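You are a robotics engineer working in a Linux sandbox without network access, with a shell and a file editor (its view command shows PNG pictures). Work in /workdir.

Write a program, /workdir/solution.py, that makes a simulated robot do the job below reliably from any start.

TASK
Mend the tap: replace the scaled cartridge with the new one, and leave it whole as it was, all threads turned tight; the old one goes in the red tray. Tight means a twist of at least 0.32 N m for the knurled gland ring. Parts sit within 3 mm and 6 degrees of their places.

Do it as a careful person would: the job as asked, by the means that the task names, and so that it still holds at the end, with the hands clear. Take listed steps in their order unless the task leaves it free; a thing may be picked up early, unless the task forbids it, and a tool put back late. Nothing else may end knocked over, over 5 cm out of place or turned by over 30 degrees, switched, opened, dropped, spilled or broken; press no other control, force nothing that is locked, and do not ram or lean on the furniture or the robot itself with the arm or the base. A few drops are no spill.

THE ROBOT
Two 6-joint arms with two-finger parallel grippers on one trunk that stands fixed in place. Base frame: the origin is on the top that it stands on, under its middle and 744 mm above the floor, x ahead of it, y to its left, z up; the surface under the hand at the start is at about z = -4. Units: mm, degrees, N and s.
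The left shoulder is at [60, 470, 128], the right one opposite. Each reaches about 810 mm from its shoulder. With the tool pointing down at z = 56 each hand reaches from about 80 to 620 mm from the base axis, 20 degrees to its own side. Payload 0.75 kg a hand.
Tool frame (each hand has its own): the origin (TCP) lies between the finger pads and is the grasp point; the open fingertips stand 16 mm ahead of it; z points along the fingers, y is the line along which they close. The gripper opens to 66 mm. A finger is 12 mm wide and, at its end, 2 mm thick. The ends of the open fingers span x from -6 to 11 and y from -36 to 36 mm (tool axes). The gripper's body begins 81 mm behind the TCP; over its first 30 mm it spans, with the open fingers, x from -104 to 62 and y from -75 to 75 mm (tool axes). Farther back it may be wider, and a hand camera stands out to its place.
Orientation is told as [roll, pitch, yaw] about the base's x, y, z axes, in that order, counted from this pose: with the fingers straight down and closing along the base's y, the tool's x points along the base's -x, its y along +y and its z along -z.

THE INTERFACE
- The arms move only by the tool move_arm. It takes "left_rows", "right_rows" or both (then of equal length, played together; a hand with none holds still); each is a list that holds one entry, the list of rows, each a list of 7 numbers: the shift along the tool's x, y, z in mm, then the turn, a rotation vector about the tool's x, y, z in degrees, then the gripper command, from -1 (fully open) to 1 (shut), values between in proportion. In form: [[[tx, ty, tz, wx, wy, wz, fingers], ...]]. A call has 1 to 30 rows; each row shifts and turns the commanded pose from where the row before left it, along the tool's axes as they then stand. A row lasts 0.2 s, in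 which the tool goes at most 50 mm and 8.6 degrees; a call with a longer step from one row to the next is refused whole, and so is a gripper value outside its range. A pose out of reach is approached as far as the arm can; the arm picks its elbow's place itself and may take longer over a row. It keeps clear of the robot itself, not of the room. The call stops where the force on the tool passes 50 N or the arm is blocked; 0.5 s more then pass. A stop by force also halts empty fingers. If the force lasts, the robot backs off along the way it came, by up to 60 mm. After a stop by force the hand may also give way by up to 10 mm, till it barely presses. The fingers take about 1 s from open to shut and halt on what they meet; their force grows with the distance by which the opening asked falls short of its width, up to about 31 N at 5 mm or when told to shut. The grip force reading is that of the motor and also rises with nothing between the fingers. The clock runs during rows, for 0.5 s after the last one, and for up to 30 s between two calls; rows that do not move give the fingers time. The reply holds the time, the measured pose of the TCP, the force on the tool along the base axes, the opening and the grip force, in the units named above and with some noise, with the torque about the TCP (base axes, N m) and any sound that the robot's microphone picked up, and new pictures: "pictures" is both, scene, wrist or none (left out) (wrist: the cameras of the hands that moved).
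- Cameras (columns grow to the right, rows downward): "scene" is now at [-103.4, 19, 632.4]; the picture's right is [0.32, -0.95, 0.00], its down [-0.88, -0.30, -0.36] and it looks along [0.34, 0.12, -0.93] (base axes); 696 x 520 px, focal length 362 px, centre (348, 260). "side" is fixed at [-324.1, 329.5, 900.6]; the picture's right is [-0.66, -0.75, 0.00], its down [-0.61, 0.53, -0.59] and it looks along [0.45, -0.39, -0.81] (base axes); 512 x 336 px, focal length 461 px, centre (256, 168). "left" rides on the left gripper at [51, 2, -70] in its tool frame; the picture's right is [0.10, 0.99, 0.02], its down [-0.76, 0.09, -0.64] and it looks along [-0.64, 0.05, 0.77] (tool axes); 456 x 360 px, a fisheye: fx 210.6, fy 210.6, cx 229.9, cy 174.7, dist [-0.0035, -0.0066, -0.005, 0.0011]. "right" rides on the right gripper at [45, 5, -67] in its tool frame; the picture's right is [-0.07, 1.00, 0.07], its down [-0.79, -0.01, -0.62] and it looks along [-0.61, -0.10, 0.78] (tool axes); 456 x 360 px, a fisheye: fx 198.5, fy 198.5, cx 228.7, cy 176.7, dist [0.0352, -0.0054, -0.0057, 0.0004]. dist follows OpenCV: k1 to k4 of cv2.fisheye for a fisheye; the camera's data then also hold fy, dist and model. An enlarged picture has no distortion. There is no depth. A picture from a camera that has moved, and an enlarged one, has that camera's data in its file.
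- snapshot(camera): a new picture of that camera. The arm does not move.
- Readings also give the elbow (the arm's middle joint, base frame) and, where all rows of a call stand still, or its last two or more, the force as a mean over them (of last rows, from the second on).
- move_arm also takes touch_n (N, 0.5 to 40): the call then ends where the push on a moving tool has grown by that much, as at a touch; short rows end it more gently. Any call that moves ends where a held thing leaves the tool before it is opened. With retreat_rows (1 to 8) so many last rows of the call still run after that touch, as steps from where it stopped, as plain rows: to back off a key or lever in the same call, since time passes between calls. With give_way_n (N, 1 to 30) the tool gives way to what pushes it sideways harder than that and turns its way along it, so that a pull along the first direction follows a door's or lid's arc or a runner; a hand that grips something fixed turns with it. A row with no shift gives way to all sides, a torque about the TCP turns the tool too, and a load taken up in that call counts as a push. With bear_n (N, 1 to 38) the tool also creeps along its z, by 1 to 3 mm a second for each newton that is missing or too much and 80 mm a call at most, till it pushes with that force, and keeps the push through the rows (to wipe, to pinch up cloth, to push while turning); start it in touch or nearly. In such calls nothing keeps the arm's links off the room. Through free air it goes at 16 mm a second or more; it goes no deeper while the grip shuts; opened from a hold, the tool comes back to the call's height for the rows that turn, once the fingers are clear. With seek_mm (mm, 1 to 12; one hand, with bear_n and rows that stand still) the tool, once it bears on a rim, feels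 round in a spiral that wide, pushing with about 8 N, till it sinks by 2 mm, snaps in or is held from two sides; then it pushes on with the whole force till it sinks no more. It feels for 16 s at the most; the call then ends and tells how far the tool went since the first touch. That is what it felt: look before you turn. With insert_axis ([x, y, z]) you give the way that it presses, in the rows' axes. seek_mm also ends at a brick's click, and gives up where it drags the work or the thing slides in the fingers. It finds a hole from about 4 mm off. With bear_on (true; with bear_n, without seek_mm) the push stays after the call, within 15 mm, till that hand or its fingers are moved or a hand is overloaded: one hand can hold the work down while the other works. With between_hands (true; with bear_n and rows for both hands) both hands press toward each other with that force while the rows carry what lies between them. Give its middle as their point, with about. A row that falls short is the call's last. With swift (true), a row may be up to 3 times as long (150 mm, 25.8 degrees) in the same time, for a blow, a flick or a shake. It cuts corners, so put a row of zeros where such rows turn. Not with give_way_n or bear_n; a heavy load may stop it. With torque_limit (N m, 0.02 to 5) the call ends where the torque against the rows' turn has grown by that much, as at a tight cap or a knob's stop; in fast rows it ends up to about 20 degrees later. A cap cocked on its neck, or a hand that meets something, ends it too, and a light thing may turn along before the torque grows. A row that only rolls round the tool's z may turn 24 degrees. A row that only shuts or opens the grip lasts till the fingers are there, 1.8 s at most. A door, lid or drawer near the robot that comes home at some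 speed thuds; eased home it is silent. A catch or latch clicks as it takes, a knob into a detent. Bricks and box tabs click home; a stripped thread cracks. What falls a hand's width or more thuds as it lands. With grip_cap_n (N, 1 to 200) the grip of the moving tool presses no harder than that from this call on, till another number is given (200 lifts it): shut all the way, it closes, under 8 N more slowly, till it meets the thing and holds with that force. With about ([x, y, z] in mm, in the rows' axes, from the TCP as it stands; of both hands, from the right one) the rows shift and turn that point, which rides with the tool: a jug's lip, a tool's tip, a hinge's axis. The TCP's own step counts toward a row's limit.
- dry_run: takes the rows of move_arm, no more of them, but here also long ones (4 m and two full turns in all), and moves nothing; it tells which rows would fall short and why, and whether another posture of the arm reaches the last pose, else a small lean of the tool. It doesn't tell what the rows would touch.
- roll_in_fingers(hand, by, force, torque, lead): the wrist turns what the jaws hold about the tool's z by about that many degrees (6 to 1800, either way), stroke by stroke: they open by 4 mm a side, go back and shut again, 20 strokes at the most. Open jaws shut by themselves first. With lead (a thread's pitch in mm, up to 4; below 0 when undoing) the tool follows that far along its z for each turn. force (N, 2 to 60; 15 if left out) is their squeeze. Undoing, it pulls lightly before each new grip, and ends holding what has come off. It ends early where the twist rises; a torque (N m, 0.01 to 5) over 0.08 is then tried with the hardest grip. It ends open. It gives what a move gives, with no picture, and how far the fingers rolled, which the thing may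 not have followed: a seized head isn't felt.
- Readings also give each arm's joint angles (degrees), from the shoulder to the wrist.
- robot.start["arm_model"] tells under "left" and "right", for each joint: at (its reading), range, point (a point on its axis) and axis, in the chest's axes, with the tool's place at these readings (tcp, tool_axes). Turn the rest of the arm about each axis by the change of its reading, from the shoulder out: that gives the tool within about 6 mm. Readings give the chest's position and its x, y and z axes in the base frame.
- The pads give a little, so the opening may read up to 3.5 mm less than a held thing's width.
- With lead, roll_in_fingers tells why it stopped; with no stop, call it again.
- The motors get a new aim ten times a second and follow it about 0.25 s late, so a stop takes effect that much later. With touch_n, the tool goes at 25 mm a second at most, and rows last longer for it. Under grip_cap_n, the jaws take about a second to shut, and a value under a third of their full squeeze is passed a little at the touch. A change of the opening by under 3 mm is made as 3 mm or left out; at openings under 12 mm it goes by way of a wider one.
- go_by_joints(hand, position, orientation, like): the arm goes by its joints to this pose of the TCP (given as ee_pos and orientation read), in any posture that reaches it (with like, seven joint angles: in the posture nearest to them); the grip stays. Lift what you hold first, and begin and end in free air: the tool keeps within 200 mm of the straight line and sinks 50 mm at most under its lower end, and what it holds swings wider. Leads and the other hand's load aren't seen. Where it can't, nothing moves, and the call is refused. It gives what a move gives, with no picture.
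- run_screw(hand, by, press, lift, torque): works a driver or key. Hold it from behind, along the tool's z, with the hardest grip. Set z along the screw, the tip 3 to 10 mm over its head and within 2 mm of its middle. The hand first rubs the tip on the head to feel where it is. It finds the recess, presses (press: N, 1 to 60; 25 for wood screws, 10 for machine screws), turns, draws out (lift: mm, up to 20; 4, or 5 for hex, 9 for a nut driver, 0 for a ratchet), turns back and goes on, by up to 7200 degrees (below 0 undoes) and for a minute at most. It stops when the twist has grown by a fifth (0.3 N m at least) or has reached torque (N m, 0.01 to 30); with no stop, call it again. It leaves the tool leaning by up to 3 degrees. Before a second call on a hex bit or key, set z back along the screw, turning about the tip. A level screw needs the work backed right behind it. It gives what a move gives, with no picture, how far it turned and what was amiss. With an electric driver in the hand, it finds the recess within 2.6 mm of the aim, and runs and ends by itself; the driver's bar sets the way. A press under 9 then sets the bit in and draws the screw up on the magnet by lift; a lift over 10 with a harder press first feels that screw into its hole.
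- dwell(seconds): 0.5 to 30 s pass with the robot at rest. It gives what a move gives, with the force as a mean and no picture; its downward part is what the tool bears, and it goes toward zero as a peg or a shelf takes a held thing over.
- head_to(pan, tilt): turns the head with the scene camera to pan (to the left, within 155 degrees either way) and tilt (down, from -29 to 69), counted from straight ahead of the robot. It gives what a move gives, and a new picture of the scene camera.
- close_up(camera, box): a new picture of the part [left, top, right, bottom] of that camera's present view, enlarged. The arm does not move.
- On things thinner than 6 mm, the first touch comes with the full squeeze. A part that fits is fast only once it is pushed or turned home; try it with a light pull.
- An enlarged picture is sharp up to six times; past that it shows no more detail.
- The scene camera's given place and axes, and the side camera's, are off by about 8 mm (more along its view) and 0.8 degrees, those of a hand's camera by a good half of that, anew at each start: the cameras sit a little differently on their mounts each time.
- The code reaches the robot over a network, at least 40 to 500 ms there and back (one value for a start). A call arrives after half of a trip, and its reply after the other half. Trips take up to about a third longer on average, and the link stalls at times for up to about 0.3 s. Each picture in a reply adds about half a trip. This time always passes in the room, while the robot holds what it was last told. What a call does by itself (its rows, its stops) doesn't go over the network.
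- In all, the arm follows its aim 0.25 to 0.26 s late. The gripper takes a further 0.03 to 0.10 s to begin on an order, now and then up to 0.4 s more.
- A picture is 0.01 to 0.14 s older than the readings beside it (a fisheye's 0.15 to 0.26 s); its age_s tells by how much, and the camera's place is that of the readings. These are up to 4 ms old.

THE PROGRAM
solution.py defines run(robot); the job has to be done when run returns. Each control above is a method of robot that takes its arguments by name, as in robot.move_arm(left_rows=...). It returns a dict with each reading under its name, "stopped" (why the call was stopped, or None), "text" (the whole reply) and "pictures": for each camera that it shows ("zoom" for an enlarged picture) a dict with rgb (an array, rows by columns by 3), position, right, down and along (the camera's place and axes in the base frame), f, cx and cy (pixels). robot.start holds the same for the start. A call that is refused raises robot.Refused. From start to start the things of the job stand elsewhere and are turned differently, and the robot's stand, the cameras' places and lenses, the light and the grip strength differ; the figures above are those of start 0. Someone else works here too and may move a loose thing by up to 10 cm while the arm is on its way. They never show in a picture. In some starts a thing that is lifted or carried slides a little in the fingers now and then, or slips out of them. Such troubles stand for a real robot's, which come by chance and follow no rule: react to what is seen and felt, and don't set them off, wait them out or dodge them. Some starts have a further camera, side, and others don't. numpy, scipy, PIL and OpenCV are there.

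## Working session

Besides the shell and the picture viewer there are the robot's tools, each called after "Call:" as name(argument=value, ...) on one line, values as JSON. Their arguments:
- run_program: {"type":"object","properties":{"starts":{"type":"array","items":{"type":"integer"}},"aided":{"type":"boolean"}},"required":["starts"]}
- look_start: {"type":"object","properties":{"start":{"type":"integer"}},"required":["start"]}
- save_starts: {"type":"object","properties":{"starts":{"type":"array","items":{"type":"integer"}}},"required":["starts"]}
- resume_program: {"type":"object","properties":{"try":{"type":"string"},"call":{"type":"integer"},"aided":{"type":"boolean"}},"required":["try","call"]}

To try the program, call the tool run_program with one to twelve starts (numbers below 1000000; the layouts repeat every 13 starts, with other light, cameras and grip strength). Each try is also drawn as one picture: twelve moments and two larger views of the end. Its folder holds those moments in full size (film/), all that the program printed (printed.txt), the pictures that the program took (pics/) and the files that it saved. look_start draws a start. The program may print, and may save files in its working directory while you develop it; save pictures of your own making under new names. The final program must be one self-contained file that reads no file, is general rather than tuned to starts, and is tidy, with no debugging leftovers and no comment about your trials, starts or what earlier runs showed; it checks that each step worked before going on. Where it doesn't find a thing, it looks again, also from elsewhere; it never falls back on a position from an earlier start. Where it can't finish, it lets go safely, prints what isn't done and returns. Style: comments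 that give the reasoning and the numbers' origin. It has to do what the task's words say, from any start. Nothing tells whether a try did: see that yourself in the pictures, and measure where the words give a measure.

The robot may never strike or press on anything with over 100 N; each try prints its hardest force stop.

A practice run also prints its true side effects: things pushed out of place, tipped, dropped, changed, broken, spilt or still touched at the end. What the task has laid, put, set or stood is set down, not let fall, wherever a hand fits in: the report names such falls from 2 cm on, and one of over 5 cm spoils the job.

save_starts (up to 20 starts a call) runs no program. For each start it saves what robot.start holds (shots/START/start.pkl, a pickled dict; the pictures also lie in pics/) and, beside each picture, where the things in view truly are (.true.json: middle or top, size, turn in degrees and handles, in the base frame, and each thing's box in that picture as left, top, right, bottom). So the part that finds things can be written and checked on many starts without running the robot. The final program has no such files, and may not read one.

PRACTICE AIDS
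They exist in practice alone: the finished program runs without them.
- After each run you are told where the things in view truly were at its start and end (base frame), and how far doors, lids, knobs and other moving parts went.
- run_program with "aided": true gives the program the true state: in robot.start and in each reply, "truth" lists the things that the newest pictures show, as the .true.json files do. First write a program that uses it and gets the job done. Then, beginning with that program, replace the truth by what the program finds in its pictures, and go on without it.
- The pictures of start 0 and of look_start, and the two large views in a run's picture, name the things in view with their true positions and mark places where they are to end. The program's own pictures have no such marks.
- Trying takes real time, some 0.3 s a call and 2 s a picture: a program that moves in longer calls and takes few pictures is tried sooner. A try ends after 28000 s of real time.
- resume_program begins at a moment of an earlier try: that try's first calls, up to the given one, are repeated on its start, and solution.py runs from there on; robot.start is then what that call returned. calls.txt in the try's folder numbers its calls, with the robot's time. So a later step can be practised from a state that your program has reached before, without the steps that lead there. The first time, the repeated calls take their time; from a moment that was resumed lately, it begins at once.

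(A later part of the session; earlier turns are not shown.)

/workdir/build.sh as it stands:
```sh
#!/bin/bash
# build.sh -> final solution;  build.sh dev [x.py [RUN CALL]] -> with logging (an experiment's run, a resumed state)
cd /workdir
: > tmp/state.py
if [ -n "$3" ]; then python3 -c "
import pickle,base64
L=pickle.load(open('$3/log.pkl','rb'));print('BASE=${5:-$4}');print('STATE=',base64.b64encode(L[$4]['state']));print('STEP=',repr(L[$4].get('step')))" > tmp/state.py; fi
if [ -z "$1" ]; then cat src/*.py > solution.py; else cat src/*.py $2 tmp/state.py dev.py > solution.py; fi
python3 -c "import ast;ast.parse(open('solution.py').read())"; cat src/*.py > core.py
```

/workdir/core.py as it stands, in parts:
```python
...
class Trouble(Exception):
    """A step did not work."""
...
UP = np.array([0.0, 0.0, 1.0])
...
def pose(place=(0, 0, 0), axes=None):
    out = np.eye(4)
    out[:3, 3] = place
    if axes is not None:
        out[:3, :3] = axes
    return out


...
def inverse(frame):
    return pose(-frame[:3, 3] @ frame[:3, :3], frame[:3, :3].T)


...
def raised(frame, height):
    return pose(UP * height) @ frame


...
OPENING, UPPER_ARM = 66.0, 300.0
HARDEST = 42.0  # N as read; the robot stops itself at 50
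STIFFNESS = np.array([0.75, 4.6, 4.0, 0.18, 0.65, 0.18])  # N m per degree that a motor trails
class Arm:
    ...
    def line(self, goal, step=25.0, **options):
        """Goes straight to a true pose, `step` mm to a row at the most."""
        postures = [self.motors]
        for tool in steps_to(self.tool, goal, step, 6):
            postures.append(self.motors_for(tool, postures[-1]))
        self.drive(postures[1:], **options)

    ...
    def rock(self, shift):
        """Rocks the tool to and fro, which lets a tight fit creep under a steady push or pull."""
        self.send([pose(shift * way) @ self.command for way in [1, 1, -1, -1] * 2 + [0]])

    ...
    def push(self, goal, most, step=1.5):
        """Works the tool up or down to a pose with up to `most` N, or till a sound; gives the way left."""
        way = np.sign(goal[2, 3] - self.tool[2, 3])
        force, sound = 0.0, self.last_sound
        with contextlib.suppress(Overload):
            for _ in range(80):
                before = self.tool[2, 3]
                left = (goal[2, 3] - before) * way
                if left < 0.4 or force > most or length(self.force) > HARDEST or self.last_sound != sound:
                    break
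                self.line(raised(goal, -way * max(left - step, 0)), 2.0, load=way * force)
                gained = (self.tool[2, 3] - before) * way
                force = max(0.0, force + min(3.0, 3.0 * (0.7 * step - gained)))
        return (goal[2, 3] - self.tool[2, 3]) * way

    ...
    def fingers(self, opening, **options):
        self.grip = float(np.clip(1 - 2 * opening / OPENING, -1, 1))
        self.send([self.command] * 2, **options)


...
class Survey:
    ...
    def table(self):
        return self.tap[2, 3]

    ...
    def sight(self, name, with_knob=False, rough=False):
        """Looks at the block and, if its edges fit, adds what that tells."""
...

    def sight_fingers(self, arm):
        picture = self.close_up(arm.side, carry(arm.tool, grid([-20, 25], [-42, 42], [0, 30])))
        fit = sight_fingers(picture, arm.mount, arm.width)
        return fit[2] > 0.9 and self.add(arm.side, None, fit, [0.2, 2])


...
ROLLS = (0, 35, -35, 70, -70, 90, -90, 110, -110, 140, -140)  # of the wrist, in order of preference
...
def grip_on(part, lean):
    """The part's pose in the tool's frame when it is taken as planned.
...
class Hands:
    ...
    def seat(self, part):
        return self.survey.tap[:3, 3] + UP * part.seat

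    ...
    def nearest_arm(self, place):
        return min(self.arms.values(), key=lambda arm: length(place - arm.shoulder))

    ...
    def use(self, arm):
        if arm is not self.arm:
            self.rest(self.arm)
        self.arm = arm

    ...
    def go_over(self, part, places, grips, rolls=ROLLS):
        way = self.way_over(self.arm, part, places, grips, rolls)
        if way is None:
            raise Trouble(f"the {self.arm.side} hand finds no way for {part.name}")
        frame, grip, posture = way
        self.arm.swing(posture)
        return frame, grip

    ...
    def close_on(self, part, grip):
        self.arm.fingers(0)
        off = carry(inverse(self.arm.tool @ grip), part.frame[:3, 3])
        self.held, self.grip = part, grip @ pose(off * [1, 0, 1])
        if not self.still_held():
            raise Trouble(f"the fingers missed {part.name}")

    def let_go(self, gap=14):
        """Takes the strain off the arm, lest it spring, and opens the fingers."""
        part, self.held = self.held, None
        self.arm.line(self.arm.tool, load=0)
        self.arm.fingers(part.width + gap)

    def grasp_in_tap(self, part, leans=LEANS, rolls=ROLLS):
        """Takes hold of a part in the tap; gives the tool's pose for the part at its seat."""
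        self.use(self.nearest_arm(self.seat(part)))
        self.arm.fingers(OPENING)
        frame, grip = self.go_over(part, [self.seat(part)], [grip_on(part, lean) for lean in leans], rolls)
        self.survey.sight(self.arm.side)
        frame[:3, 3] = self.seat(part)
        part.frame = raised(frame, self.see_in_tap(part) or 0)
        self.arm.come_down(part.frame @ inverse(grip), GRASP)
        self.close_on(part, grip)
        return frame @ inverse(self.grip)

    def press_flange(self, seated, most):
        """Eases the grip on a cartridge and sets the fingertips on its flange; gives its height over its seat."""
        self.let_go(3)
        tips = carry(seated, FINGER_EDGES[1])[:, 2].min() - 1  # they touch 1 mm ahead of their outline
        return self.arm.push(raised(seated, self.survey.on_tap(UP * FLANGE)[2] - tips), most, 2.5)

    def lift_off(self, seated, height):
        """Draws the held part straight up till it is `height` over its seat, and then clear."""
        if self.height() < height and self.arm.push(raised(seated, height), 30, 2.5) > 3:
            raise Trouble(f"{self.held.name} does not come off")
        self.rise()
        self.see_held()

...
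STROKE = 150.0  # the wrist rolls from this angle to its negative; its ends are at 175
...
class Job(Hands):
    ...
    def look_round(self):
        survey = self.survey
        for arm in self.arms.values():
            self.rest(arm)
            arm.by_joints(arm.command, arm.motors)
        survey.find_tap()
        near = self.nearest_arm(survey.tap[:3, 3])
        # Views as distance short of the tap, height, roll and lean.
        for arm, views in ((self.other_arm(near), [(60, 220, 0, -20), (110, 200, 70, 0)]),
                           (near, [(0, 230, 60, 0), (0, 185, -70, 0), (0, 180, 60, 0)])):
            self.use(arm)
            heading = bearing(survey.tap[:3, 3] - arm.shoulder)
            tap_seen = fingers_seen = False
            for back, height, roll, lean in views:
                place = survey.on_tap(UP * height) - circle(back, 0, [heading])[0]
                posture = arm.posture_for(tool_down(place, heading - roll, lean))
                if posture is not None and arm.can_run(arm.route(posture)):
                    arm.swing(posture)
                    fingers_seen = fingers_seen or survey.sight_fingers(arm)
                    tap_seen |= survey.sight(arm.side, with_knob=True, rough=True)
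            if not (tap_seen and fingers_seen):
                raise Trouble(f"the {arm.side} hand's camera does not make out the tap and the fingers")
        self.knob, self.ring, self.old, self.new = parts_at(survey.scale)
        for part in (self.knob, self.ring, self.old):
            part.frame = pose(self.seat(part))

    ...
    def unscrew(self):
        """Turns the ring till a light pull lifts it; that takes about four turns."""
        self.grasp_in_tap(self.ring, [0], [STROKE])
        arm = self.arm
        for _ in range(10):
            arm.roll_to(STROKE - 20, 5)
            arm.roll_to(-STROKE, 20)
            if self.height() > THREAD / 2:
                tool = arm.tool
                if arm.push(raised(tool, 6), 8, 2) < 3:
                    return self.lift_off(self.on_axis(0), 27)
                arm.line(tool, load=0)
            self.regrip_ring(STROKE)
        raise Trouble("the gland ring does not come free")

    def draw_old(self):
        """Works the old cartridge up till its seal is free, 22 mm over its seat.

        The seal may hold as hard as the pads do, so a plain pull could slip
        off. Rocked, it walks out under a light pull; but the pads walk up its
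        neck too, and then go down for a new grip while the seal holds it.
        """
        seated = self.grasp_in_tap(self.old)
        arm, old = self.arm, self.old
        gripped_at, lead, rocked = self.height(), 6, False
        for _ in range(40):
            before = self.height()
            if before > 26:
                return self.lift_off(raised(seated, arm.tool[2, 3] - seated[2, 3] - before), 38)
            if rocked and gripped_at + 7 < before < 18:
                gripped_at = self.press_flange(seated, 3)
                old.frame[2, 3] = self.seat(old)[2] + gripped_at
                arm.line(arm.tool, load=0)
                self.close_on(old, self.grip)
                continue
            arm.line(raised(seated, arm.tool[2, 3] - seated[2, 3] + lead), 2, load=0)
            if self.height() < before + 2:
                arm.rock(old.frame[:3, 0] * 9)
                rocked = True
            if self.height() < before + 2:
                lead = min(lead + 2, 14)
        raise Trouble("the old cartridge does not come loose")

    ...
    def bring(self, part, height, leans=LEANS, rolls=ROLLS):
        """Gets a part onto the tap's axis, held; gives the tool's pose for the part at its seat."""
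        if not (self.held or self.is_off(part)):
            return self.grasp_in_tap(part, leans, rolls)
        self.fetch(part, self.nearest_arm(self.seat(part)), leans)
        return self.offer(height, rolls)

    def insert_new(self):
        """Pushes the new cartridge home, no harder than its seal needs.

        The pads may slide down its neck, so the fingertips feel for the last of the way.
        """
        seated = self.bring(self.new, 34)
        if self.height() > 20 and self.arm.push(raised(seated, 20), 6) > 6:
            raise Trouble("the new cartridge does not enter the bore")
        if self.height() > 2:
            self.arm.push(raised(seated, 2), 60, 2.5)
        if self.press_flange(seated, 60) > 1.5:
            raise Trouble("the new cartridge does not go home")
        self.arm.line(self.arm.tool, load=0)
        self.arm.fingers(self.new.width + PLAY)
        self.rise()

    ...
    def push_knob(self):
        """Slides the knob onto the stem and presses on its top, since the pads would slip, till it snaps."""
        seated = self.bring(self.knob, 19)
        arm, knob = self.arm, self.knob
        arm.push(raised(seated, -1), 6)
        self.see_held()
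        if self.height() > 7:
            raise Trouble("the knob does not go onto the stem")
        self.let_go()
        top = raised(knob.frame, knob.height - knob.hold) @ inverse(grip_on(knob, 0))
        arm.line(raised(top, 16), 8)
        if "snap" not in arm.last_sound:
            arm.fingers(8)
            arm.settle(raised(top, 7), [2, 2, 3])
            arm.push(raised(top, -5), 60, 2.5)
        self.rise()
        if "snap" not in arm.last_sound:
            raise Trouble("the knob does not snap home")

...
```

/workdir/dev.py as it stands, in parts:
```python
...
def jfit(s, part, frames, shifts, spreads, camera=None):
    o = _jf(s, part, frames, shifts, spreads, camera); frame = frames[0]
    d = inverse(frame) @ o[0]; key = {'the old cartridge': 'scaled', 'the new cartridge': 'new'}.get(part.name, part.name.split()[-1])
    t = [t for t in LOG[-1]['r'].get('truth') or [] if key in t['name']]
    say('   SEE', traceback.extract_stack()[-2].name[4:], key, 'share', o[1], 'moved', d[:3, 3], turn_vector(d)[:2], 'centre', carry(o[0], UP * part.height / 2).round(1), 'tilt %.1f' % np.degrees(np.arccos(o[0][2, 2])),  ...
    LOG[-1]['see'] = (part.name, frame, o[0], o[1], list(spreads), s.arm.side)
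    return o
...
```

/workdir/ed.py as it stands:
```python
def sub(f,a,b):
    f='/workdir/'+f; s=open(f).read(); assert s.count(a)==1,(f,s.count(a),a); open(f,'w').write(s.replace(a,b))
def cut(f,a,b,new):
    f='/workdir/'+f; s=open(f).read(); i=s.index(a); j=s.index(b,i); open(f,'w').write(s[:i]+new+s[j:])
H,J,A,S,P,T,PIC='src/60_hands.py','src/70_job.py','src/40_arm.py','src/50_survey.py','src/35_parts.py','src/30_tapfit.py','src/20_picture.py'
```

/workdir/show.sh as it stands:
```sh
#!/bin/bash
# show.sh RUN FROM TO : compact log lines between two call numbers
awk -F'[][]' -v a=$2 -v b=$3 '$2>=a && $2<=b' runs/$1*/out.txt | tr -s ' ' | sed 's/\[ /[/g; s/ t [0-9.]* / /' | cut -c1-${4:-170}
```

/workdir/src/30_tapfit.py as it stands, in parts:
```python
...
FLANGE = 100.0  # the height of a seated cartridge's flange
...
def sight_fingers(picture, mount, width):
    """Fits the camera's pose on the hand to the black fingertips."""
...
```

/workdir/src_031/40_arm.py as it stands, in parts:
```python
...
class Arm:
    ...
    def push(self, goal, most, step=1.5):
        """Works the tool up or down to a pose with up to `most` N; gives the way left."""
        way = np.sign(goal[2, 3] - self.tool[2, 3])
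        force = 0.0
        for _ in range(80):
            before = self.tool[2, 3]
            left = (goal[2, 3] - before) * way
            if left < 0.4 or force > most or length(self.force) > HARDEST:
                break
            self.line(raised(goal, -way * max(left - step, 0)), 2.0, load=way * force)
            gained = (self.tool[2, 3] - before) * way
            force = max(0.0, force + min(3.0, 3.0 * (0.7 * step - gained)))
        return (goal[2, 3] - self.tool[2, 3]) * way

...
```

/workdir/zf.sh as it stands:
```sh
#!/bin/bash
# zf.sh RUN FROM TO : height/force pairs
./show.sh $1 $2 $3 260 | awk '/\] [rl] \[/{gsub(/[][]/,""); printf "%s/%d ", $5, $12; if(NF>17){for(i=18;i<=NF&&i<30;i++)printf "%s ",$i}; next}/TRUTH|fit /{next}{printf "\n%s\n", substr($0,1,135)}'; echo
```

```bash
cd /workdir && cat > steps.sh <<'E'
#!/bin/bash
# steps.sh RUN STEP : call range of a step
grep "=====" runs/$1*/out.txt | tr -d '[]' | awk -v s=$2 '$3==s && !a {a=$1} a && $3!=s && !b {b=$1} END{print a, b?b:9999}'
E
chmod +x steps.sh; for s in 105 109 110 113 112 117 118 119 120 121 124; do echo "== $s"; ./zf.sh 032_start$s $(./steps.sh 032_start$s bin_old) | awk '/SEE in_tap/{p=1} p&&NF{print} /SEE held/{if(p)exit}' | sed 's/moved.*centre//' ; done
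```

```text
== 105
[183] SEE in_tap scaled share 0.56  [110.3 -121.3 93.4] tilt 0.0 ([107.0, -121.0, 92.0], 0)
121.8/7 115.2/6 113.4/3 113.6/-24 114.8/-24 115.2/-29 116.8/-22 116.9/-28 118.5/-24 119.4/-27 122.1/-26 122./-4 122./-1 119.9/5 119.8/7 119.7/14 119.7/2 119.8/0 121.7/-29 124.9/-28 126.1/-29 130.2/-19 130.3/-5 130.3/0 129.5/9 128.5/12 128.5/0 128.5/0 134.9/-11 142.5/-5 142./0 142.1/-1 144.2/-1 145.4/-9 148./-5 148.9/-3 148.7/-7 150.8/-9 175.5/-9 
[223] SEE held scaled share 0.49  [108.2 -121.5 158. ] tilt 2.6 ([105.0, -120.0, 155.0], 3)
== 109
[163] SEE in_tap scaled share 0.52  [116.8 -21.9 92.9] tilt 0.0 ([121.0, -21.0, 93.0], 0)
118.6/6 115.1/5 113.6/4 113.4/2 114.2/-18 116.1/-15 116.1/-13 117./-12 117.6/-21 121.1/-18 121.1/-1 121.1/3 118.3/5 116.2/5 116.3/3 116.1/16 116.1/3 116.3/0 117.2/-22 119.9/-20 120./-24 123.7/-19 123.7/0 123.7/2 121.6/8 121.4/15 121.3/12 121.5/0 121.6/6 121.7/-20 123.6/-19 124./-13 133.1/-6 138.6/-6 140.1/-7 141.6/-7 142.7/-5 143.8/-8 145.3/-8 145.4/-7 147.7/-9 149./-7 149.6/-3 175.1/-6 
[208] SEE held scaled share 0.6  [115.8 -22.8 156.6] tilt 11.4 ([120.0, -21.0, 155.0], 10)
== 110
[184] SEE in_tap scaled share 0.58  [115.5 -125.9 92.8] tilt 0.0 ([116.0, -125.0, 89.0], 0)
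118.3/6 112.2/3 112.8/-3 112.9/0 113.8/-12 119.4/-14 122.7/-16 122.9/-2 122.9/-2 121.2/5 119./5 118.6/7 117.4/8 117.4/0 117.4/0 119.5/-18 120.8/-19 128.3/-11 128.4/-1 128.4/0 128./0 126.7/7 126.6/-1 126.6/0 128.8/-10 131.6/-9 134.1/-8 135.7/-8 143.7/-4 145.6/-5 147.1/-5 149.4/-6 174.8/-8 
[218] SEE held scaled share 0.74  [115.7 -128. 158.7] tilt 1.4 ([116.0, -127.0, 156.0], 0)
== 113
[179] SEE in_tap scaled share 0.56  [97.8 118.4 97.6] tilt 0.1 ([93.0, 119.0, 93.0], 0)
124.1/6 117.1/5 117./-4 117./0 119.1/-13 119.9/-13 125.2/-16 125.3/-6 125.3/-2 121.9/0 120.7/7 120.4/6 120.4/-2 120.4/0 121.2/-12 126.9/-15 131.4/-10 134.7/-8 135.9/-8 141.7/-6 141.1/-6 142.2/-8 142.5/-9 144./-9 146.7/-10 150.2/-8 150.5/-4 150.4/-6 150.4/-6 152.3/-7 177.9/-10 
[211] SEE held scaled share 0.72  [98.2 120.3 160.3] tilt 0.6 ([94.0, 121.0, 159.0], 0)
== 112
[172] SEE in_tap scaled share 0.6  [115.8 -127.1 94.1] tilt 0.0 ([119.0, -126.0, 91.0], 0)
121.5/6 113.7/6 112.8/6 113.7/-18 117.5/-18 117.7/-17 119.4/-12 121.4/-22 121.5/-1 121.5/0 118.6/5 118./7 117.8/10 117.7/2 117.8/0 121.2/-21 122.1/-18 128.7/-18 128.8/1 128.8/0 126.2/-3 125.3/5 122.8/10 122.9/5 122.8/0 122.6/0 126.1/-21 127.2/-23 137./-6 144.5/-4 144.7/-5 148.4/-5 148.9/-1 148.8/-5 150.7/-4 177.5/-10 
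[209] SEE held scaled share 0.69  [117.1 -127.9 156.1] tilt 9.1 ([120.0, -127.0, 154.0], 9
== 117
[186] SEE in_tap scaled share 0.56  [113.2 -55. 100.8] tilt 0.1 ([111.0, -55.0, 99.0], 0)
127.2/6 121.5/5 121./2 122.3/-17 128./-15 128.1/9 128.1/-3 125.8/-1 125.5/7 125.3/11 125.3/3 125.3/2 126.6/-17 129.6/-15 131.8/-16 133.9/-17 133.9/7 133.9/-3 133.4/10 133.1/15 133.1/3 133.1/2 137.2/-13 139.1/-7 149.4/-6 149.7/-5 151.6/-6 152.4/-8 155.6/-9 155.8/-7 156.3/-6 157.4/-3 157.4/-4 158.8/-9 178.5/-10 
[222] SEE held scaled share 0.62  [112.7 -54.8 162.3] tilt 3.9 ([111.0, -54.0, 159.0], 3)
== 118
[188] SEE in_tap scaled share 0.54  [108.3 -121.3 90.4] tilt 0.0 ([107.0, -121.0, 92.0], 0)
117.6/7 111.5/7 110.1/8 111.1/-15 118./-13 118.1/-2 118.1/0 116.1/-2 116.1/10 116.1/11 116.1/1 116.1/0 118.7/-17 120./-18 129.1/-6 133.1/-6 135.8/-8 136.3/-7 137.4/-7 137.6/-10 140.5/-11 142.5/-9 142.9/-10 146.4/-10 146.5/0 146.3/-5 146.4/-10 147.9/-10 171.8/-10 
[218] SEE held scaled share 0.65  [107.4 -123.7 155. ] tilt 1.7 ([106.0, -122.0, 156.0], 2)
== 119
[181] SEE in_tap scaled share 0.64  [141.2 -89.8 86.9] tilt 0.0 ([137.0, -89.0, 90.0], 1)
114.5/5 108.9/6 108.4/-2 108.3/-1 109.2/-12 116.5/-11 116.5/-2 116.5/-1 113.5/-2 112.4/5 112.3/11 112.2/2 112.3/0 114.6/-13 115.5/-16 125.5/-9 129.1/-4 132.2/-7 132.1/0 132.1/-1 133./-6 135.2/-8 136.7/-8 139.5/-8 139.9/-9 143.4/-7 167.8/-7 
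[209] SEE held scaled share 0.82  [141. -89.4 151.1] tilt 2.4 ([138.0, -89.0, 154.0], 1)
== 120
[170] SEE in_tap scaled share 0.45  [113.5 -38.8 101.3] tilt 0.0 ([119.0, -40.0, 101.0], 0)
125.6/5 121.2/6 120.6/5 121.4/-15 124.3/-17 124.4/-15 125.1/-13 125.8/-20 130.1/-18 130.2/0 130.2/1 127.9/5 127.1/12 125.1/9 125.1/10 125.2/-5 125.2/0 127.1/-13 131.5/-16 132.9/-19 138.7/-13 146.4/-7 148./-7 148./-5 148./-7 151.2/-8 151.2/-3 151.2/-3 154.8/-4 155.7/-8 158.2/-7 179.2/-9 
[203] SEE held scaled share 0.68  [114.4 -37.4 161.6] tilt 1.6 ([120.0, -38.0, 161.0], 0)
== 121
[160] SEE in_tap scaled share 0.61  [116.1 -110.5 91.5] tilt 0.1 ([114.0, -108.0, 93.0], 0)
117.8/6 111.2/3 110.2/5 111./-20 115.4/-19 115.6/-21 117.9/-17 117.9/-5 117.9/-3 116.1/5 114.1/3 113.9/9 112.9/9 112.9/0 113./0 113.8/-19 117.9/-19 117.9/-17 119.9/-16 120.8/-19 125.7/-17 125.7/3 125.7/-1 123.8/-2 122.5/10 122.4/5 122.6/-2 122.5/0 126.1/-16 128.7/-15 131.6/-9 134.2/-4 136.6/-9 135.1/0 135.1/-1 137.1/-2 137.9/-9 142.9/-8 142.9/-5 143.1/-8 143.8/-8 147.8/-5 168.9/-9 
[204] SEE held scaled share 0.75  [114.8 -109.3 151.9] tilt 4.5 ([112.0, -107.0, 154.0], 3)
== 124
[194] SEE in_tap scaled share 0.65  [133.8 -107.7 103.1] tilt 0.0 ([130.0, -104.0, 99.0], 0
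130.9/7 124.4/7 123.2/4 124.9/-15 131.7/-16 131.7/-4 131.7/0 128.1/-5 126.4/16 126.4/18 126./2 126.2/0 130./-17 131.5/-17 140.2/-12 143.7/-6 146.9/-9 144.9/2 145.1/0 146.5/-6 150.6/-10 151./-6 151.1/-9 153.1/-8 155.3/-5 157.7/-9 156.8/1 157.6/-10 157.6/-7 159.2/-9 181.3/-10 
[226] SEE held scaled share 0.65  [134.3 -106.3 163.6] tilt 0.2 ([131.0, -103.0, 161.0], 0)
```

```bash
cd /workdir && python3 - <<'E'
from ed import *
sub(A,"        force, sound = 0.0, self.last_sound\n","        force = 0.0\n")
sub(A,'or self.last_sound != sound:','or "snap" in self.text:')
sub(A,"or till a sound;","or till a snap;")
sub(A,"HARDEST = 42.0","HARDEST = 45.0")
cut(H,'    def grasp_in_tap','        self.survey.sight(self.arm.side)','''    def grasp_in_tap(self, part, rolls=ROLLS):
        """Takes hold of a part in the tap; gives the tool's pose for the part at its seat."""
        self.use(self.nearest_arm(self.seat(part)))
        self.arm.fingers(OPENING)
        frame, grip = self.go_over(part, [self.seat(part)], [grip_on(part, 0)], rolls)
''')
cut(H,'    def press_flange','    def lift_off','''    def tips_at(self, part, height):
        """The upright tool's pose over a part in the tap, with the fingertips that high over the table."""
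        return pose(self.survey.tap[:3, 3] + UP * (height - part.hold), part.frame[:3, :3]) @ inverse(grip_on(part, 0))

    def press_flange(self, most):
        """Eases the grip on a cartridge and presses on its flange; gives how far that is over its seat."""
        goal = self.tips_at(self.held, FLANGE * self.survey.scale + 1)  # the tips touch 1 mm ahead of their outline
        self.let_go(3)
        height = self.arm.push(goal, most, 2.5)
        self.arm.line(self.arm.tool, load=0)
        return height

    def feel_in(self, seated, height):
        """Lowers the held part lightly to `height` over its seat, and wiggles it if it lands on an edge."""
        for way in (*seated[:3, :2].T, None):
            if self.height() < height or self.arm.push(raised(seated, height), 6) < 7:
                return
            if way is None:
                raise Trouble(f"{self.held.name} does not find its way in")
            self.arm.rock(way * 6)

''')
sub(J,'''                gripped_at = self.press_flange(seated, 3)
''','''                gripped_at = self.press_flange(3)
''')
sub(J,'''                arm.line(arm.tool, load=0)
                self.close_on(old''','''                self.close_on(old''')
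sub(J,"self.grasp_in_tap(self.ring, [0], [STROKE])","self.grasp_in_tap(self.ring, [STROKE])")
sub(J,"self.grasp_in_tap(part, leans, rolls)","self.grasp_in_tap(part, rolls)")
cut(J,'''        if self.height() > 20 and self.arm.push''','''        self.arm.fingers(self.new.width''','''        self.feel_in(seated, 19)
        if self.height() > 2:
            self.arm.push(raised(seated, 2), 70, 2.5)
        if self.press_flange(70) > 1.5:
            raise Trouble("the new cartridge does not go home")
''')
cut(J,'''        arm.push(raised(seated, -1), 6)''','''        arm.line(raised(top, 16), 8)''','''        self.feel_in(seated, 0)
        self.let_go()
        top = self.tips_at(knob, knob.seat + knob.height)
''')
sub(S,'''    def sight_fingers(self, arm):
''','''    def sight_fingers(self, arm, share):
''')
sub(S,"fit[2] > 0.9 and","fit[2] > share and")
sub(J,'''            tap_seen = fingers_seen = False
''','''            tap_seen, fingers_seen = False, survey.sight_fingers(arm, 0.95)
''')
sub(J,"survey.sight_fingers(arm)","survey.sight_fingers(arm, 0.9)")
sub(J,"            if not (tap_seen and fingers_seen):","            # Against something dark a part of the fingers' outline is lost; at a pinch that will do.\n            if not (tap_seen and (fingers_seen or survey.sight_fingers(arm, 0.7))):")
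sub('dev.py',"np.arccos(o[0][2, 2])","np.arccos(min(1, o[0][2, 2]))")
E
./build.sh dev; ./show.sh 032_start110 335 360 150 | grep -v "\] [rl] "; ./show.sh 032_start119 405 430 150 | grep -v "\] [rl] "
```

```text
[340] SEE standing ring share 0.77 moved [0.83 -1.64 -1.35] [0.05 -0.11] centre [170.9 -249.3 2. ] tilt 0.1 ([170.0, -250.0, -2.0], 0)
[343] SEE standing ring share 0.0 moved [4.67 4.33 0. ] [0. -0.] centre [172.9 -243.3 3.3] tilt 0.0 ([91.0, -287.0, -2.0], 0)
[343] TROUBLE the gland ring is not where it was ['screw_ring', 'bring', 'fetch', 'pick_up']
[343] TRUTH scaled:[90, 188, 26] y-96 t0 blue:[53, -245, 3] y-42 t0 knurled:[91, -287, -2] y76 t0 new:[116, -125, 91] y-36 t1
[344] ===== screw_ring
[347] SEE standing ring share 0.0 moved [8.8 -0.8 -0. ] [0. 0.] centre [179.7 -250.1 3.3] tilt nan ([91.0, -287.0, -2.0], 0)
[348] SEE standing ring share 0.14 moved [-1.06 -11.88 0.09] [-0. 0.1] centre [84.6 -274.9 3.1] tilt 0.1 ([91.0, -287.0, -2.0], 0)
[349] SEE standing ring share 0.82 moved [-1.56 2.38 2.81] [-0.67 -0.3 ] centre [91.4 -284.9 5.8] tilt 0.7 ([91.0, -287.0, -2.0], 0)
[355] SEE standing ring share 0.67 moved [-1.98 -2.52 -3.47] [-0.15 0.03] centre [93.5 -287.3 -0.5] tilt 0.2 ([91.0, -287.0, -2.0], 0)
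[358] SEE standing ring share 0.81 moved [0.18 0.29 -3. ] [-0.14 -0.03] centre [93.2 -287. -0. ] tilt 0.1 ([91.0, -287.0, -2.0], 0)
[408] SEE standing knob share 0.81 moved [0.65 4.68 1.51] [-0.15 -0.09] centre [98.6 -217.3 2.6] tilt 0.2 ([96.0, -218.0, 2.0], 0)
[414] SEE standing knob share 0.9 moved [-1.4 -2.06 -0.47] [-0.07 -0.12] centre [97.6 -219.6 0.7] tilt 0.1 ([96.0, -218.0, 2.0], 0)
[417] SEE standing knob share 0.0 moved [-0.33 5. 0. ] [0. 0.] centre [96.3 -214.7 1.1] tilt 0.0 ([59.0, -297.0, 2.0], 0)
[417] TROUBLE the knob is not where it was ['push_knob', 'bring', 'fetch', 'pick_up']
[417] TRUTH scaled:[49, 225, 26] y-102 t0 blue:[59, -297, 2] y-148 t0 knurled:[137, -90, 87] y140 t0 new:[137, -90, 90] y-71 t0
[418] ===== push_knob
[421] SEE standing knob share 0.0 moved [-11.2 -12. 0. ] [0. 0.] centre [86.4 -231.6 1.1] tilt 0.0 ([59.0, -297.0, 2.0], 0)
[422] SEE standing knob share 0.72 moved [2.89 -4.71 1.6 ] [-0.13 -0.3 ] centre [61.3 -294.7 2.2] tilt 0.3 ([59.0, -297.0, 2.0], 0)
[428] SEE standing knob share 0.88 moved [-2.5 1.59 -0.04] [0.14 0.07] centre [59.7 -297.1 0.6] tilt 0.2 ([59.0, -297.0, 2.0], 0)
```

Call:
run_program(starts=[115,122,123,125,126,127,128,129,130,131,132,133], aided=true)

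```text
start 115: the program ran to its end; ended at 753 s after 481 calls; force stops 0; side effects: none; picture: runs/033_start115/film.png
truly, at the start (base frame, mm): new cartridge middle [177.0, -262.0, 30.0], turned -100.0 degrees; knurled gland ring middle [139.0, -121.0, 100.0], turned -27.0 degrees; blue tap knob middle [139.0, -121.0, 131.0], turned -88.0 degrees; red tray top [58.0, 172.0, 2.0], turned -86.0 degrees; leaflet middle [359.0, -267.0, 131.0], turned -89.0 degrees
truly, at the end (base frame, mm): new cartridge middle [139.0, -122.0, 101.0], turned -48.0 degrees; knurled gland ring middle [139.0, -121.0, 98.0], turned 69.0 degrees; blue tap knob middle [139.0, -121.0, 131.0], turned -87.0 degrees; scaled cartridge middle [52.0, 171.0, 34.0], turned -102.0 degrees; red tray top [58.0, 172.0, 2.0], turned -86.0 degrees; leaflet middle [359.0, -267.0, 131.0], turned -89.0 degrees
The tap is mended.

start 122: the program ran to its end; ended at 309 s after 201 calls; force stops 0; side effects: none; picture: runs/033_start122/film.png
truly, at the start (base frame, mm): new cartridge middle [36.0, -243.0, 24.0], turned -102.0 degrees; knurled gland ring middle [121.0, -21.0, 90.0], turned -5.0 degrees; blue tap knob middle [121.0, -21.0, 122.0], turned -99.0 degrees; scaled cartridge middle [121.0, -21.0, 93.0], turned -99.0 degrees; red tray top [176.0, 265.0, -4.0], turned -109.0 degrees; leaflet middle [328.0, -225.0, 120.0], turned -85.0 degrees; red tray middle [176.0, 265.0, 7.0], turned -109.0 degrees
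truly, at the end (base frame, mm): new cartridge middle [36.0, -243.0, 24.0], turned -102.0 degrees; knurled gland ring middle [55.0, -143.0, 1.0], turned 6.0 degrees; blue tap knob middle [148.0, -155.0, 5.0], turned -142.0 degrees; scaled cartridge middle [126.0, -246.0, 24.0], turned -117.0 degrees; red tray top [176.0, 265.0, -4.0], turned -109.0 degrees; leaflet middle [328.0, -225.0, 120.0], turned -85.0 degrees; red tray middle [176.0, 265.0, 7.0], turned -109.0 degrees
180 bin_old Trouble: the right hand finds no way for the old cartridge
182 bin_old Trouble: the right hand finds no way for the old cartridge
183 bin_old Trouble: the right hand finds no way for the old cartridge
Not done: put the old cartridge in the red tray; fit the new cartridge; screw the gland ring tight; press the knob on; leave the old cartridge in the red tray

start 123: the program ran to its end; ended at 687 s after 489 calls; force stops 0; side effects: none; picture: runs/033_start123/film.png
truly, at the start (base frame, mm): new cartridge middle [140.0, -357.0, 21.0], turned -61.0 degrees; knurled gland ring middle [116.0, -125.0, 87.0], turned -90.0 degrees; blue tap knob middle [116.0, -125.0, 118.0], turned -90.0 degrees; red tray top [92.0, 191.0, -5.0], turned -84.0 degrees; leaflet middle [369.0, -218.0, 133.0], turned -107.0 degrees
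truly, at the end (base frame, mm): new cartridge middle [116.0, -125.0, 89.0], turned -43.0 degrees; knurled gland ring middle [116.0, -125.0, 87.0], turned 162.0 degrees; blue tap knob middle [116.0, -125.0, 118.0], turned -89.0 degrees; scaled cartridge middle [89.0, 192.0, 26.0], turned -96.0 degrees; red tray top [92.0, 191.0, -5.0], turned -84.0 degrees; leaflet middle [369.0, -218.0, 133.0], turned -107.0 degrees; red tray middle [92.0, 191.0, 6.0], turned -84.0 degrees
The tap is mended.

start 125: the program ran to its end; ended at 429 s after 289 calls; force stops 0; side effects: none; picture: runs/033_start125/film.png
truly, at the start (base frame, mm): new cartridge middle [141.0, -292.0, 24.0], turned -99.0 degrees; knurled gland ring middle [119.0, -126.0, 89.0], turned 15.0 degrees; blue tap knob middle [119.0, -126.0, 119.0], turned -90.0 degrees; red tray top [80.0, 201.0, -3.0], turned -50.0 degrees; leaflet middle [379.0, -126.0, 123.0], turned -105.0 degrees
truly, at the end (base frame, mm): new cartridge middle [141.0, -292.0, 24.0], turned -99.0 degrees; knurled gland ring middle [-6.0, -147.0, 1.0], turned -180.0 degrees; blue tap knob middle [63.0, -249.0, 5.0], turned -46.0 degrees; scaled cartridge middle [150.0, 109.0, 8.0], turned 173.0 degrees; red tray top [80.0, 201.0, -3.0], turned -50.0 degrees; leaflet middle [379.0, -126.0, 123.0], turned -105.0 degrees; red tray middle [80.0, 201.0, 9.0], turned -50.0 degrees
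231 bin_old Trouble: stopped in row 6 (left hand): the held thing left the tool; the commanded pose is now the measured one
257 bin_old Trouble: the fingers missed the old cartridge
285 bin_old Trouble: the fingers missed the old cartridge
Not done: put the old cartridge in the red tray; fit the new cartridge; screw the gland ring tight; press the knob on; leave the old cartridge in the red tray

start 126: the program ran to its end; ended at 792 s after 453 calls; force stops 0; side effects: none; picture: runs/033_start126/film.png
truly, at the start (base frame, mm): new cartridge middle [63.0, -52.0, 26.0], turned -111.0 degrees; knurled gland ring middle [93.0, 119.0, 92.0], turned -154.0 degrees; blue tap knob middle [93.0, 119.0, 122.0], turned -105.0 degrees; scaled cartridge middle [93.0, 119.0, 93.0], turned -105.0 degrees; red tray top [248.0, 371.0, -1.0], turned -137.0 degrees; red tray middle [248.0, 371.0, 11.0], turned -137.0 degrees
truly, at the end (base frame, mm): new cartridge middle [93.0, 119.0, 93.0], turned -141.0 degrees; knurled gland ring middle [93.0, 119.0, 90.0], turned -31.0 degrees; blue tap knob middle [93.0, 119.0, 122.0], turned -104.0 degrees; scaled cartridge middle [241.0, 369.0, 30.0], turned -43.0 degrees; red tray top [248.0, 371.0, -1.0], turned -137.0 degrees; red tray middle [248.0, 371.0, 11.0], turned -137.0 degrees; leaflet middle [294.0, -111.0, 122.0], turned -90.0 degrees
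The tap is mended.

start 127: the program ran to its end; ended at 548 s after 323 calls; force stops 0; side effects: none; picture: runs/033_start127/film.png
truly, at the start (base frame, mm): new cartridge middle [98.0, -253.0, 26.0], turned -66.0 degrees; knurled gland ring middle [139.0, -104.0, 92.0], turned -123.0 degrees; blue tap knob middle [139.0, -104.0, 122.0], turned -86.0 degrees; red tray top [125.0, 226.0, -1.0], turned -115.0 degrees; leaflet middle [437.0, -69.0, 131.0], turned -69.0 degrees
truly, at the end (base frame, mm): new cartridge middle [171.0, -258.0, 10.0], turned -85.0 degrees; knurled gland ring middle [26.0, -195.0, 3.0], turned 169.0 degrees; blue tap knob middle [195.0, -226.0, 7.0], turned -137.0 degrees; scaled cartridge middle [121.0, 223.0, 30.0], turned -89.0 degrees; red tray top [125.0, 226.0, -1.0], turned -115.0 degrees; red tray middle [125.0, 226.0, 11.0], turned -115.0 degrees; leaflet middle [437.0, -69.0, 131.0], turned -69.0 degrees
273 insert_new Trouble: stopped in row 6 (right hand): the held thing left the tool; the commanded pose is now the measured one
297 insert_new Trouble: the fingers missed the new cartridge
319 insert_new Trouble: the fingers missed the new cartridge
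Not done: fit the new cartridge; screw the gland ring tight; press the knob on; leave the old cartridge in the red tray

start 128: the program ran to its end; ended at 681 s after 478 calls; force stops 0; side effects: none; picture: runs/033_start128/film.png
truly, at the start (base frame, mm): new cartridge middle [177.0, -262.0, 30.0], turned -100.0 degrees; knurled gland ring middle [139.0, -121.0, 100.0], turned -27.0 degrees; blue tap knob middle [139.0, -121.0, 131.0], turned -88.0 degrees; scaled cartridge middle [139.0, -121.0, 101.0], turned -88.0 degrees; red tray top [58.0, 172.0, 2.0], turned -86.0 degrees; leaflet middle [359.0, -267.0, 131.0], turned -89.0 degrees
truly, at the end (base frame, mm): new cartridge middle [139.0, -122.0, 101.0], turned -50.0 degrees; knurled gland ring middle [139.0, -121.0, 98.0], turned 76.0 degrees; blue tap knob middle [139.0, -121.0, 131.0], turned -90.0 degrees; scaled cartridge middle [53.0, 171.0, 34.0], turned -104.0 degrees; red tray top [58.0, 172.0, 2.0], turned -86.0 degrees; leaflet middle [359.0, -267.0, 131.0], turned -89.0 degrees
The tap is mended.

start 129: the program ran to its end; ended at 481 s after 290 calls; force stops 0; side effects: none; picture: runs/033_start129/film.png
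truly, at the start (base frame, mm): new cartridge middle [127.0, -345.0, 32.0], turned -115.0 degrees; knurled gland ring middle [128.0, -122.0, 100.0], turned -2.0 degrees; blue tap knob middle [128.0, -122.0, 132.0], turned -93.0 degrees; scaled cartridge middle [128.0, -122.0, 102.0], turned -93.0 degrees; red tray top [128.0, 156.0, 3.0], turned -61.0 degrees; leaflet middle [401.0, -256.0, 136.0], turned -109.0 degrees
truly, at the end (base frame, mm): new cartridge middle [169.0, -369.0, 15.0], turned -115.0 degrees; knurled gland ring middle [64.0, -246.0, 8.0], turned 18.0 degrees; blue tap knob middle [174.0, -252.0, 12.0], turned -142.0 degrees; scaled cartridge middle [124.0, 155.0, 36.0], turned -59.0 degrees; red tray top [128.0, 156.0, 3.0], turned -61.0 degrees; leaflet middle [401.0, -256.0, 136.0], turned -109.0 degrees; red tray middle [128.0, 156.0, 14.0], turned -61.0 degrees
241 insert_new Trouble: stopped in row 10 (right hand): the held thing left the tool; the commanded pose is now the measured one
264 insert_new Trouble: the fingers missed the new cartridge
286 insert_new Trouble: the fingers missed the new cartridge
Not done: fit the new cartridge; screw the gland ring tight; press the knob on; leave the old cartridge in the red tray

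start 130: the program ran to its end; ended at 747 s after 470 calls; force stops 0; side effects: none; picture: runs/033_start130/film.png
truly, at the start (base frame, mm): new cartridge middle [110.0, -191.0, 28.0], turned -107.0 degrees; knurled gland ring middle [111.0, -55.0, 96.0], turned -99.0 degrees; blue tap knob middle [111.0, -55.0, 129.0], turned -99.0 degrees; red tray top [151.0, 264.0, 0.0], turned -98.0 degrees; leaflet middle [316.0, -243.0, 121.0], turned -82.0 degrees; red tray middle [151.0, 264.0, 11.0], turned -98.0 degrees
truly, at the end (base frame, mm): new cartridge middle [111.0, -55.0, 99.0], turned -34.0 degrees; knurled gland ring middle [111.0, -55.0, 96.0], turned -50.0 degrees; blue tap knob middle [111.0, -55.0, 129.0], turned -100.0 degrees; scaled cartridge middle [149.0, 262.0, 32.0], turned 128.0 degrees; red tray top [151.0, 264.0, 0.0], turned -98.0 degrees; leaflet middle [316.0, -243.0, 121.0], turned -82.0 degrees; red tray middle [151.0, 264.0, 11.0], turned -98.0 degrees
The tap is mended.

start 131: the program ran to its end; ended at 911 s after 518 calls; force stops 0; side effects: none; picture: runs/033_start131/film.png
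truly, at the start (base frame, mm): new cartridge middle [67.0, -342.0, 23.0], turned -125.0 degrees; knurled gland ring middle [107.0, -121.0, 89.0], turned -99.0 degrees; blue tap knob middle [107.0, -121.0, 121.0], turned -99.0 degrees; red tray top [142.0, 188.0, -4.0], turned -80.0 degrees; leaflet middle [336.0, -167.0, 132.0], turned -92.0 degrees
truly, at the end (base frame, mm): new cartridge middle [107.0, -121.0, 92.0], turned -129.0 degrees; knurled gland ring middle [107.0, -121.0, 89.0], turned 19.0 degrees; blue tap knob middle [107.0, -121.0, 121.0], turned -99.0 degrees; scaled cartridge middle [138.0, 186.0, 27.0], turned -99.0 degrees; red tray top [142.0, 188.0, -4.0], turned -80.0 degrees; leaflet middle [336.0, -167.0, 132.0], turned -92.0 degrees; red tray middle [142.0, 188.0, 7.0], turned -80.0 degrees
The tap is mended.

start 132: the program ran to its end; ended at 458 s after 293 calls; force stops 0; side effects: none; picture: runs/033_start132/film.png
truly, at the start (base frame, mm): new cartridge middle [158.0, -313.0, 22.0], turned -94.0 degrees; knurled gland ring middle [137.0, -90.0, 88.0], turned 109.0 degrees; blue tap knob middle [137.0, -90.0, 119.0], turned -81.0 degrees; red tray top [48.0, 228.0, -6.0], turned -111.0 degrees; leaflet middle [358.0, -244.0, 125.0], turned -69.0 degrees
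truly, at the end (base frame, mm): new cartridge middle [158.0, -313.0, 22.0], turned -94.0 degrees; knurled gland ring middle [25.0, -161.0, -2.0], turned 46.0 degrees; blue tap knob middle [98.0, -221.0, 2.0], turned -148.0 degrees; scaled cartridge middle [190.0, 68.0, 6.0], turned -3.0 degrees; red tray top [48.0, 228.0, -6.0], turned -111.0 degrees; leaflet middle [358.0, -244.0, 125.0], turned -69.0 degrees; red tray middle [48.0, 228.0, 5.0], turned -111.0 degrees
221 bin_old Trouble: stopped in row 7 (left hand): the held thing left the tool; the commanded pose is now the measured one
255 bin_old Trouble: the fingers missed the old cartridge
289 bin_old Trouble: the fingers missed the old cartridge
Not done: put the old cartridge in the red tray; fit the new cartridge; screw the gland ring tight; press the knob on; leave the old cartridge in the red tray

start 133: the program ran to its end; ended at 680 s after 477 calls; force stops 0; side effects: none; picture: runs/033_start133/film.png
truly, at the start (base frame, mm): new cartridge middle [49.0, -226.0, 31.0], turned -108.0 degrees; knurled gland ring middle [119.0, -40.0, 99.0], turned -63.0 degrees; blue tap knob middle [119.0, -40.0, 130.0], turned -97.0 degrees; red tray top [81.0, 187.0, 4.0], turned -81.0 degrees; leaflet middle [324.0, -73.0, 126.0], turned -104.0 degrees; red tray middle [81.0, 187.0, 15.0], turned -81.0 degrees
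truly, at the end (base frame, mm): new cartridge middle [118.0, -40.0, 101.0], turned -120.0 degrees; knurled gland ring middle [119.0, -40.0, 98.0], turned -77.0 degrees; blue tap knob middle [119.0, -40.0, 130.0], turned -69.0 degrees; scaled cartridge middle [78.0, 186.0, 35.0], turned -96.0 degrees; red tray top [81.0, 187.0, 4.0], turned -81.0 degrees; leaflet middle [324.0, -73.0, 126.0], turned -104.0 degrees; red tray middle [81.0, 187.0, 15.0], turned -81.0 degrees
The tap is mended.
```

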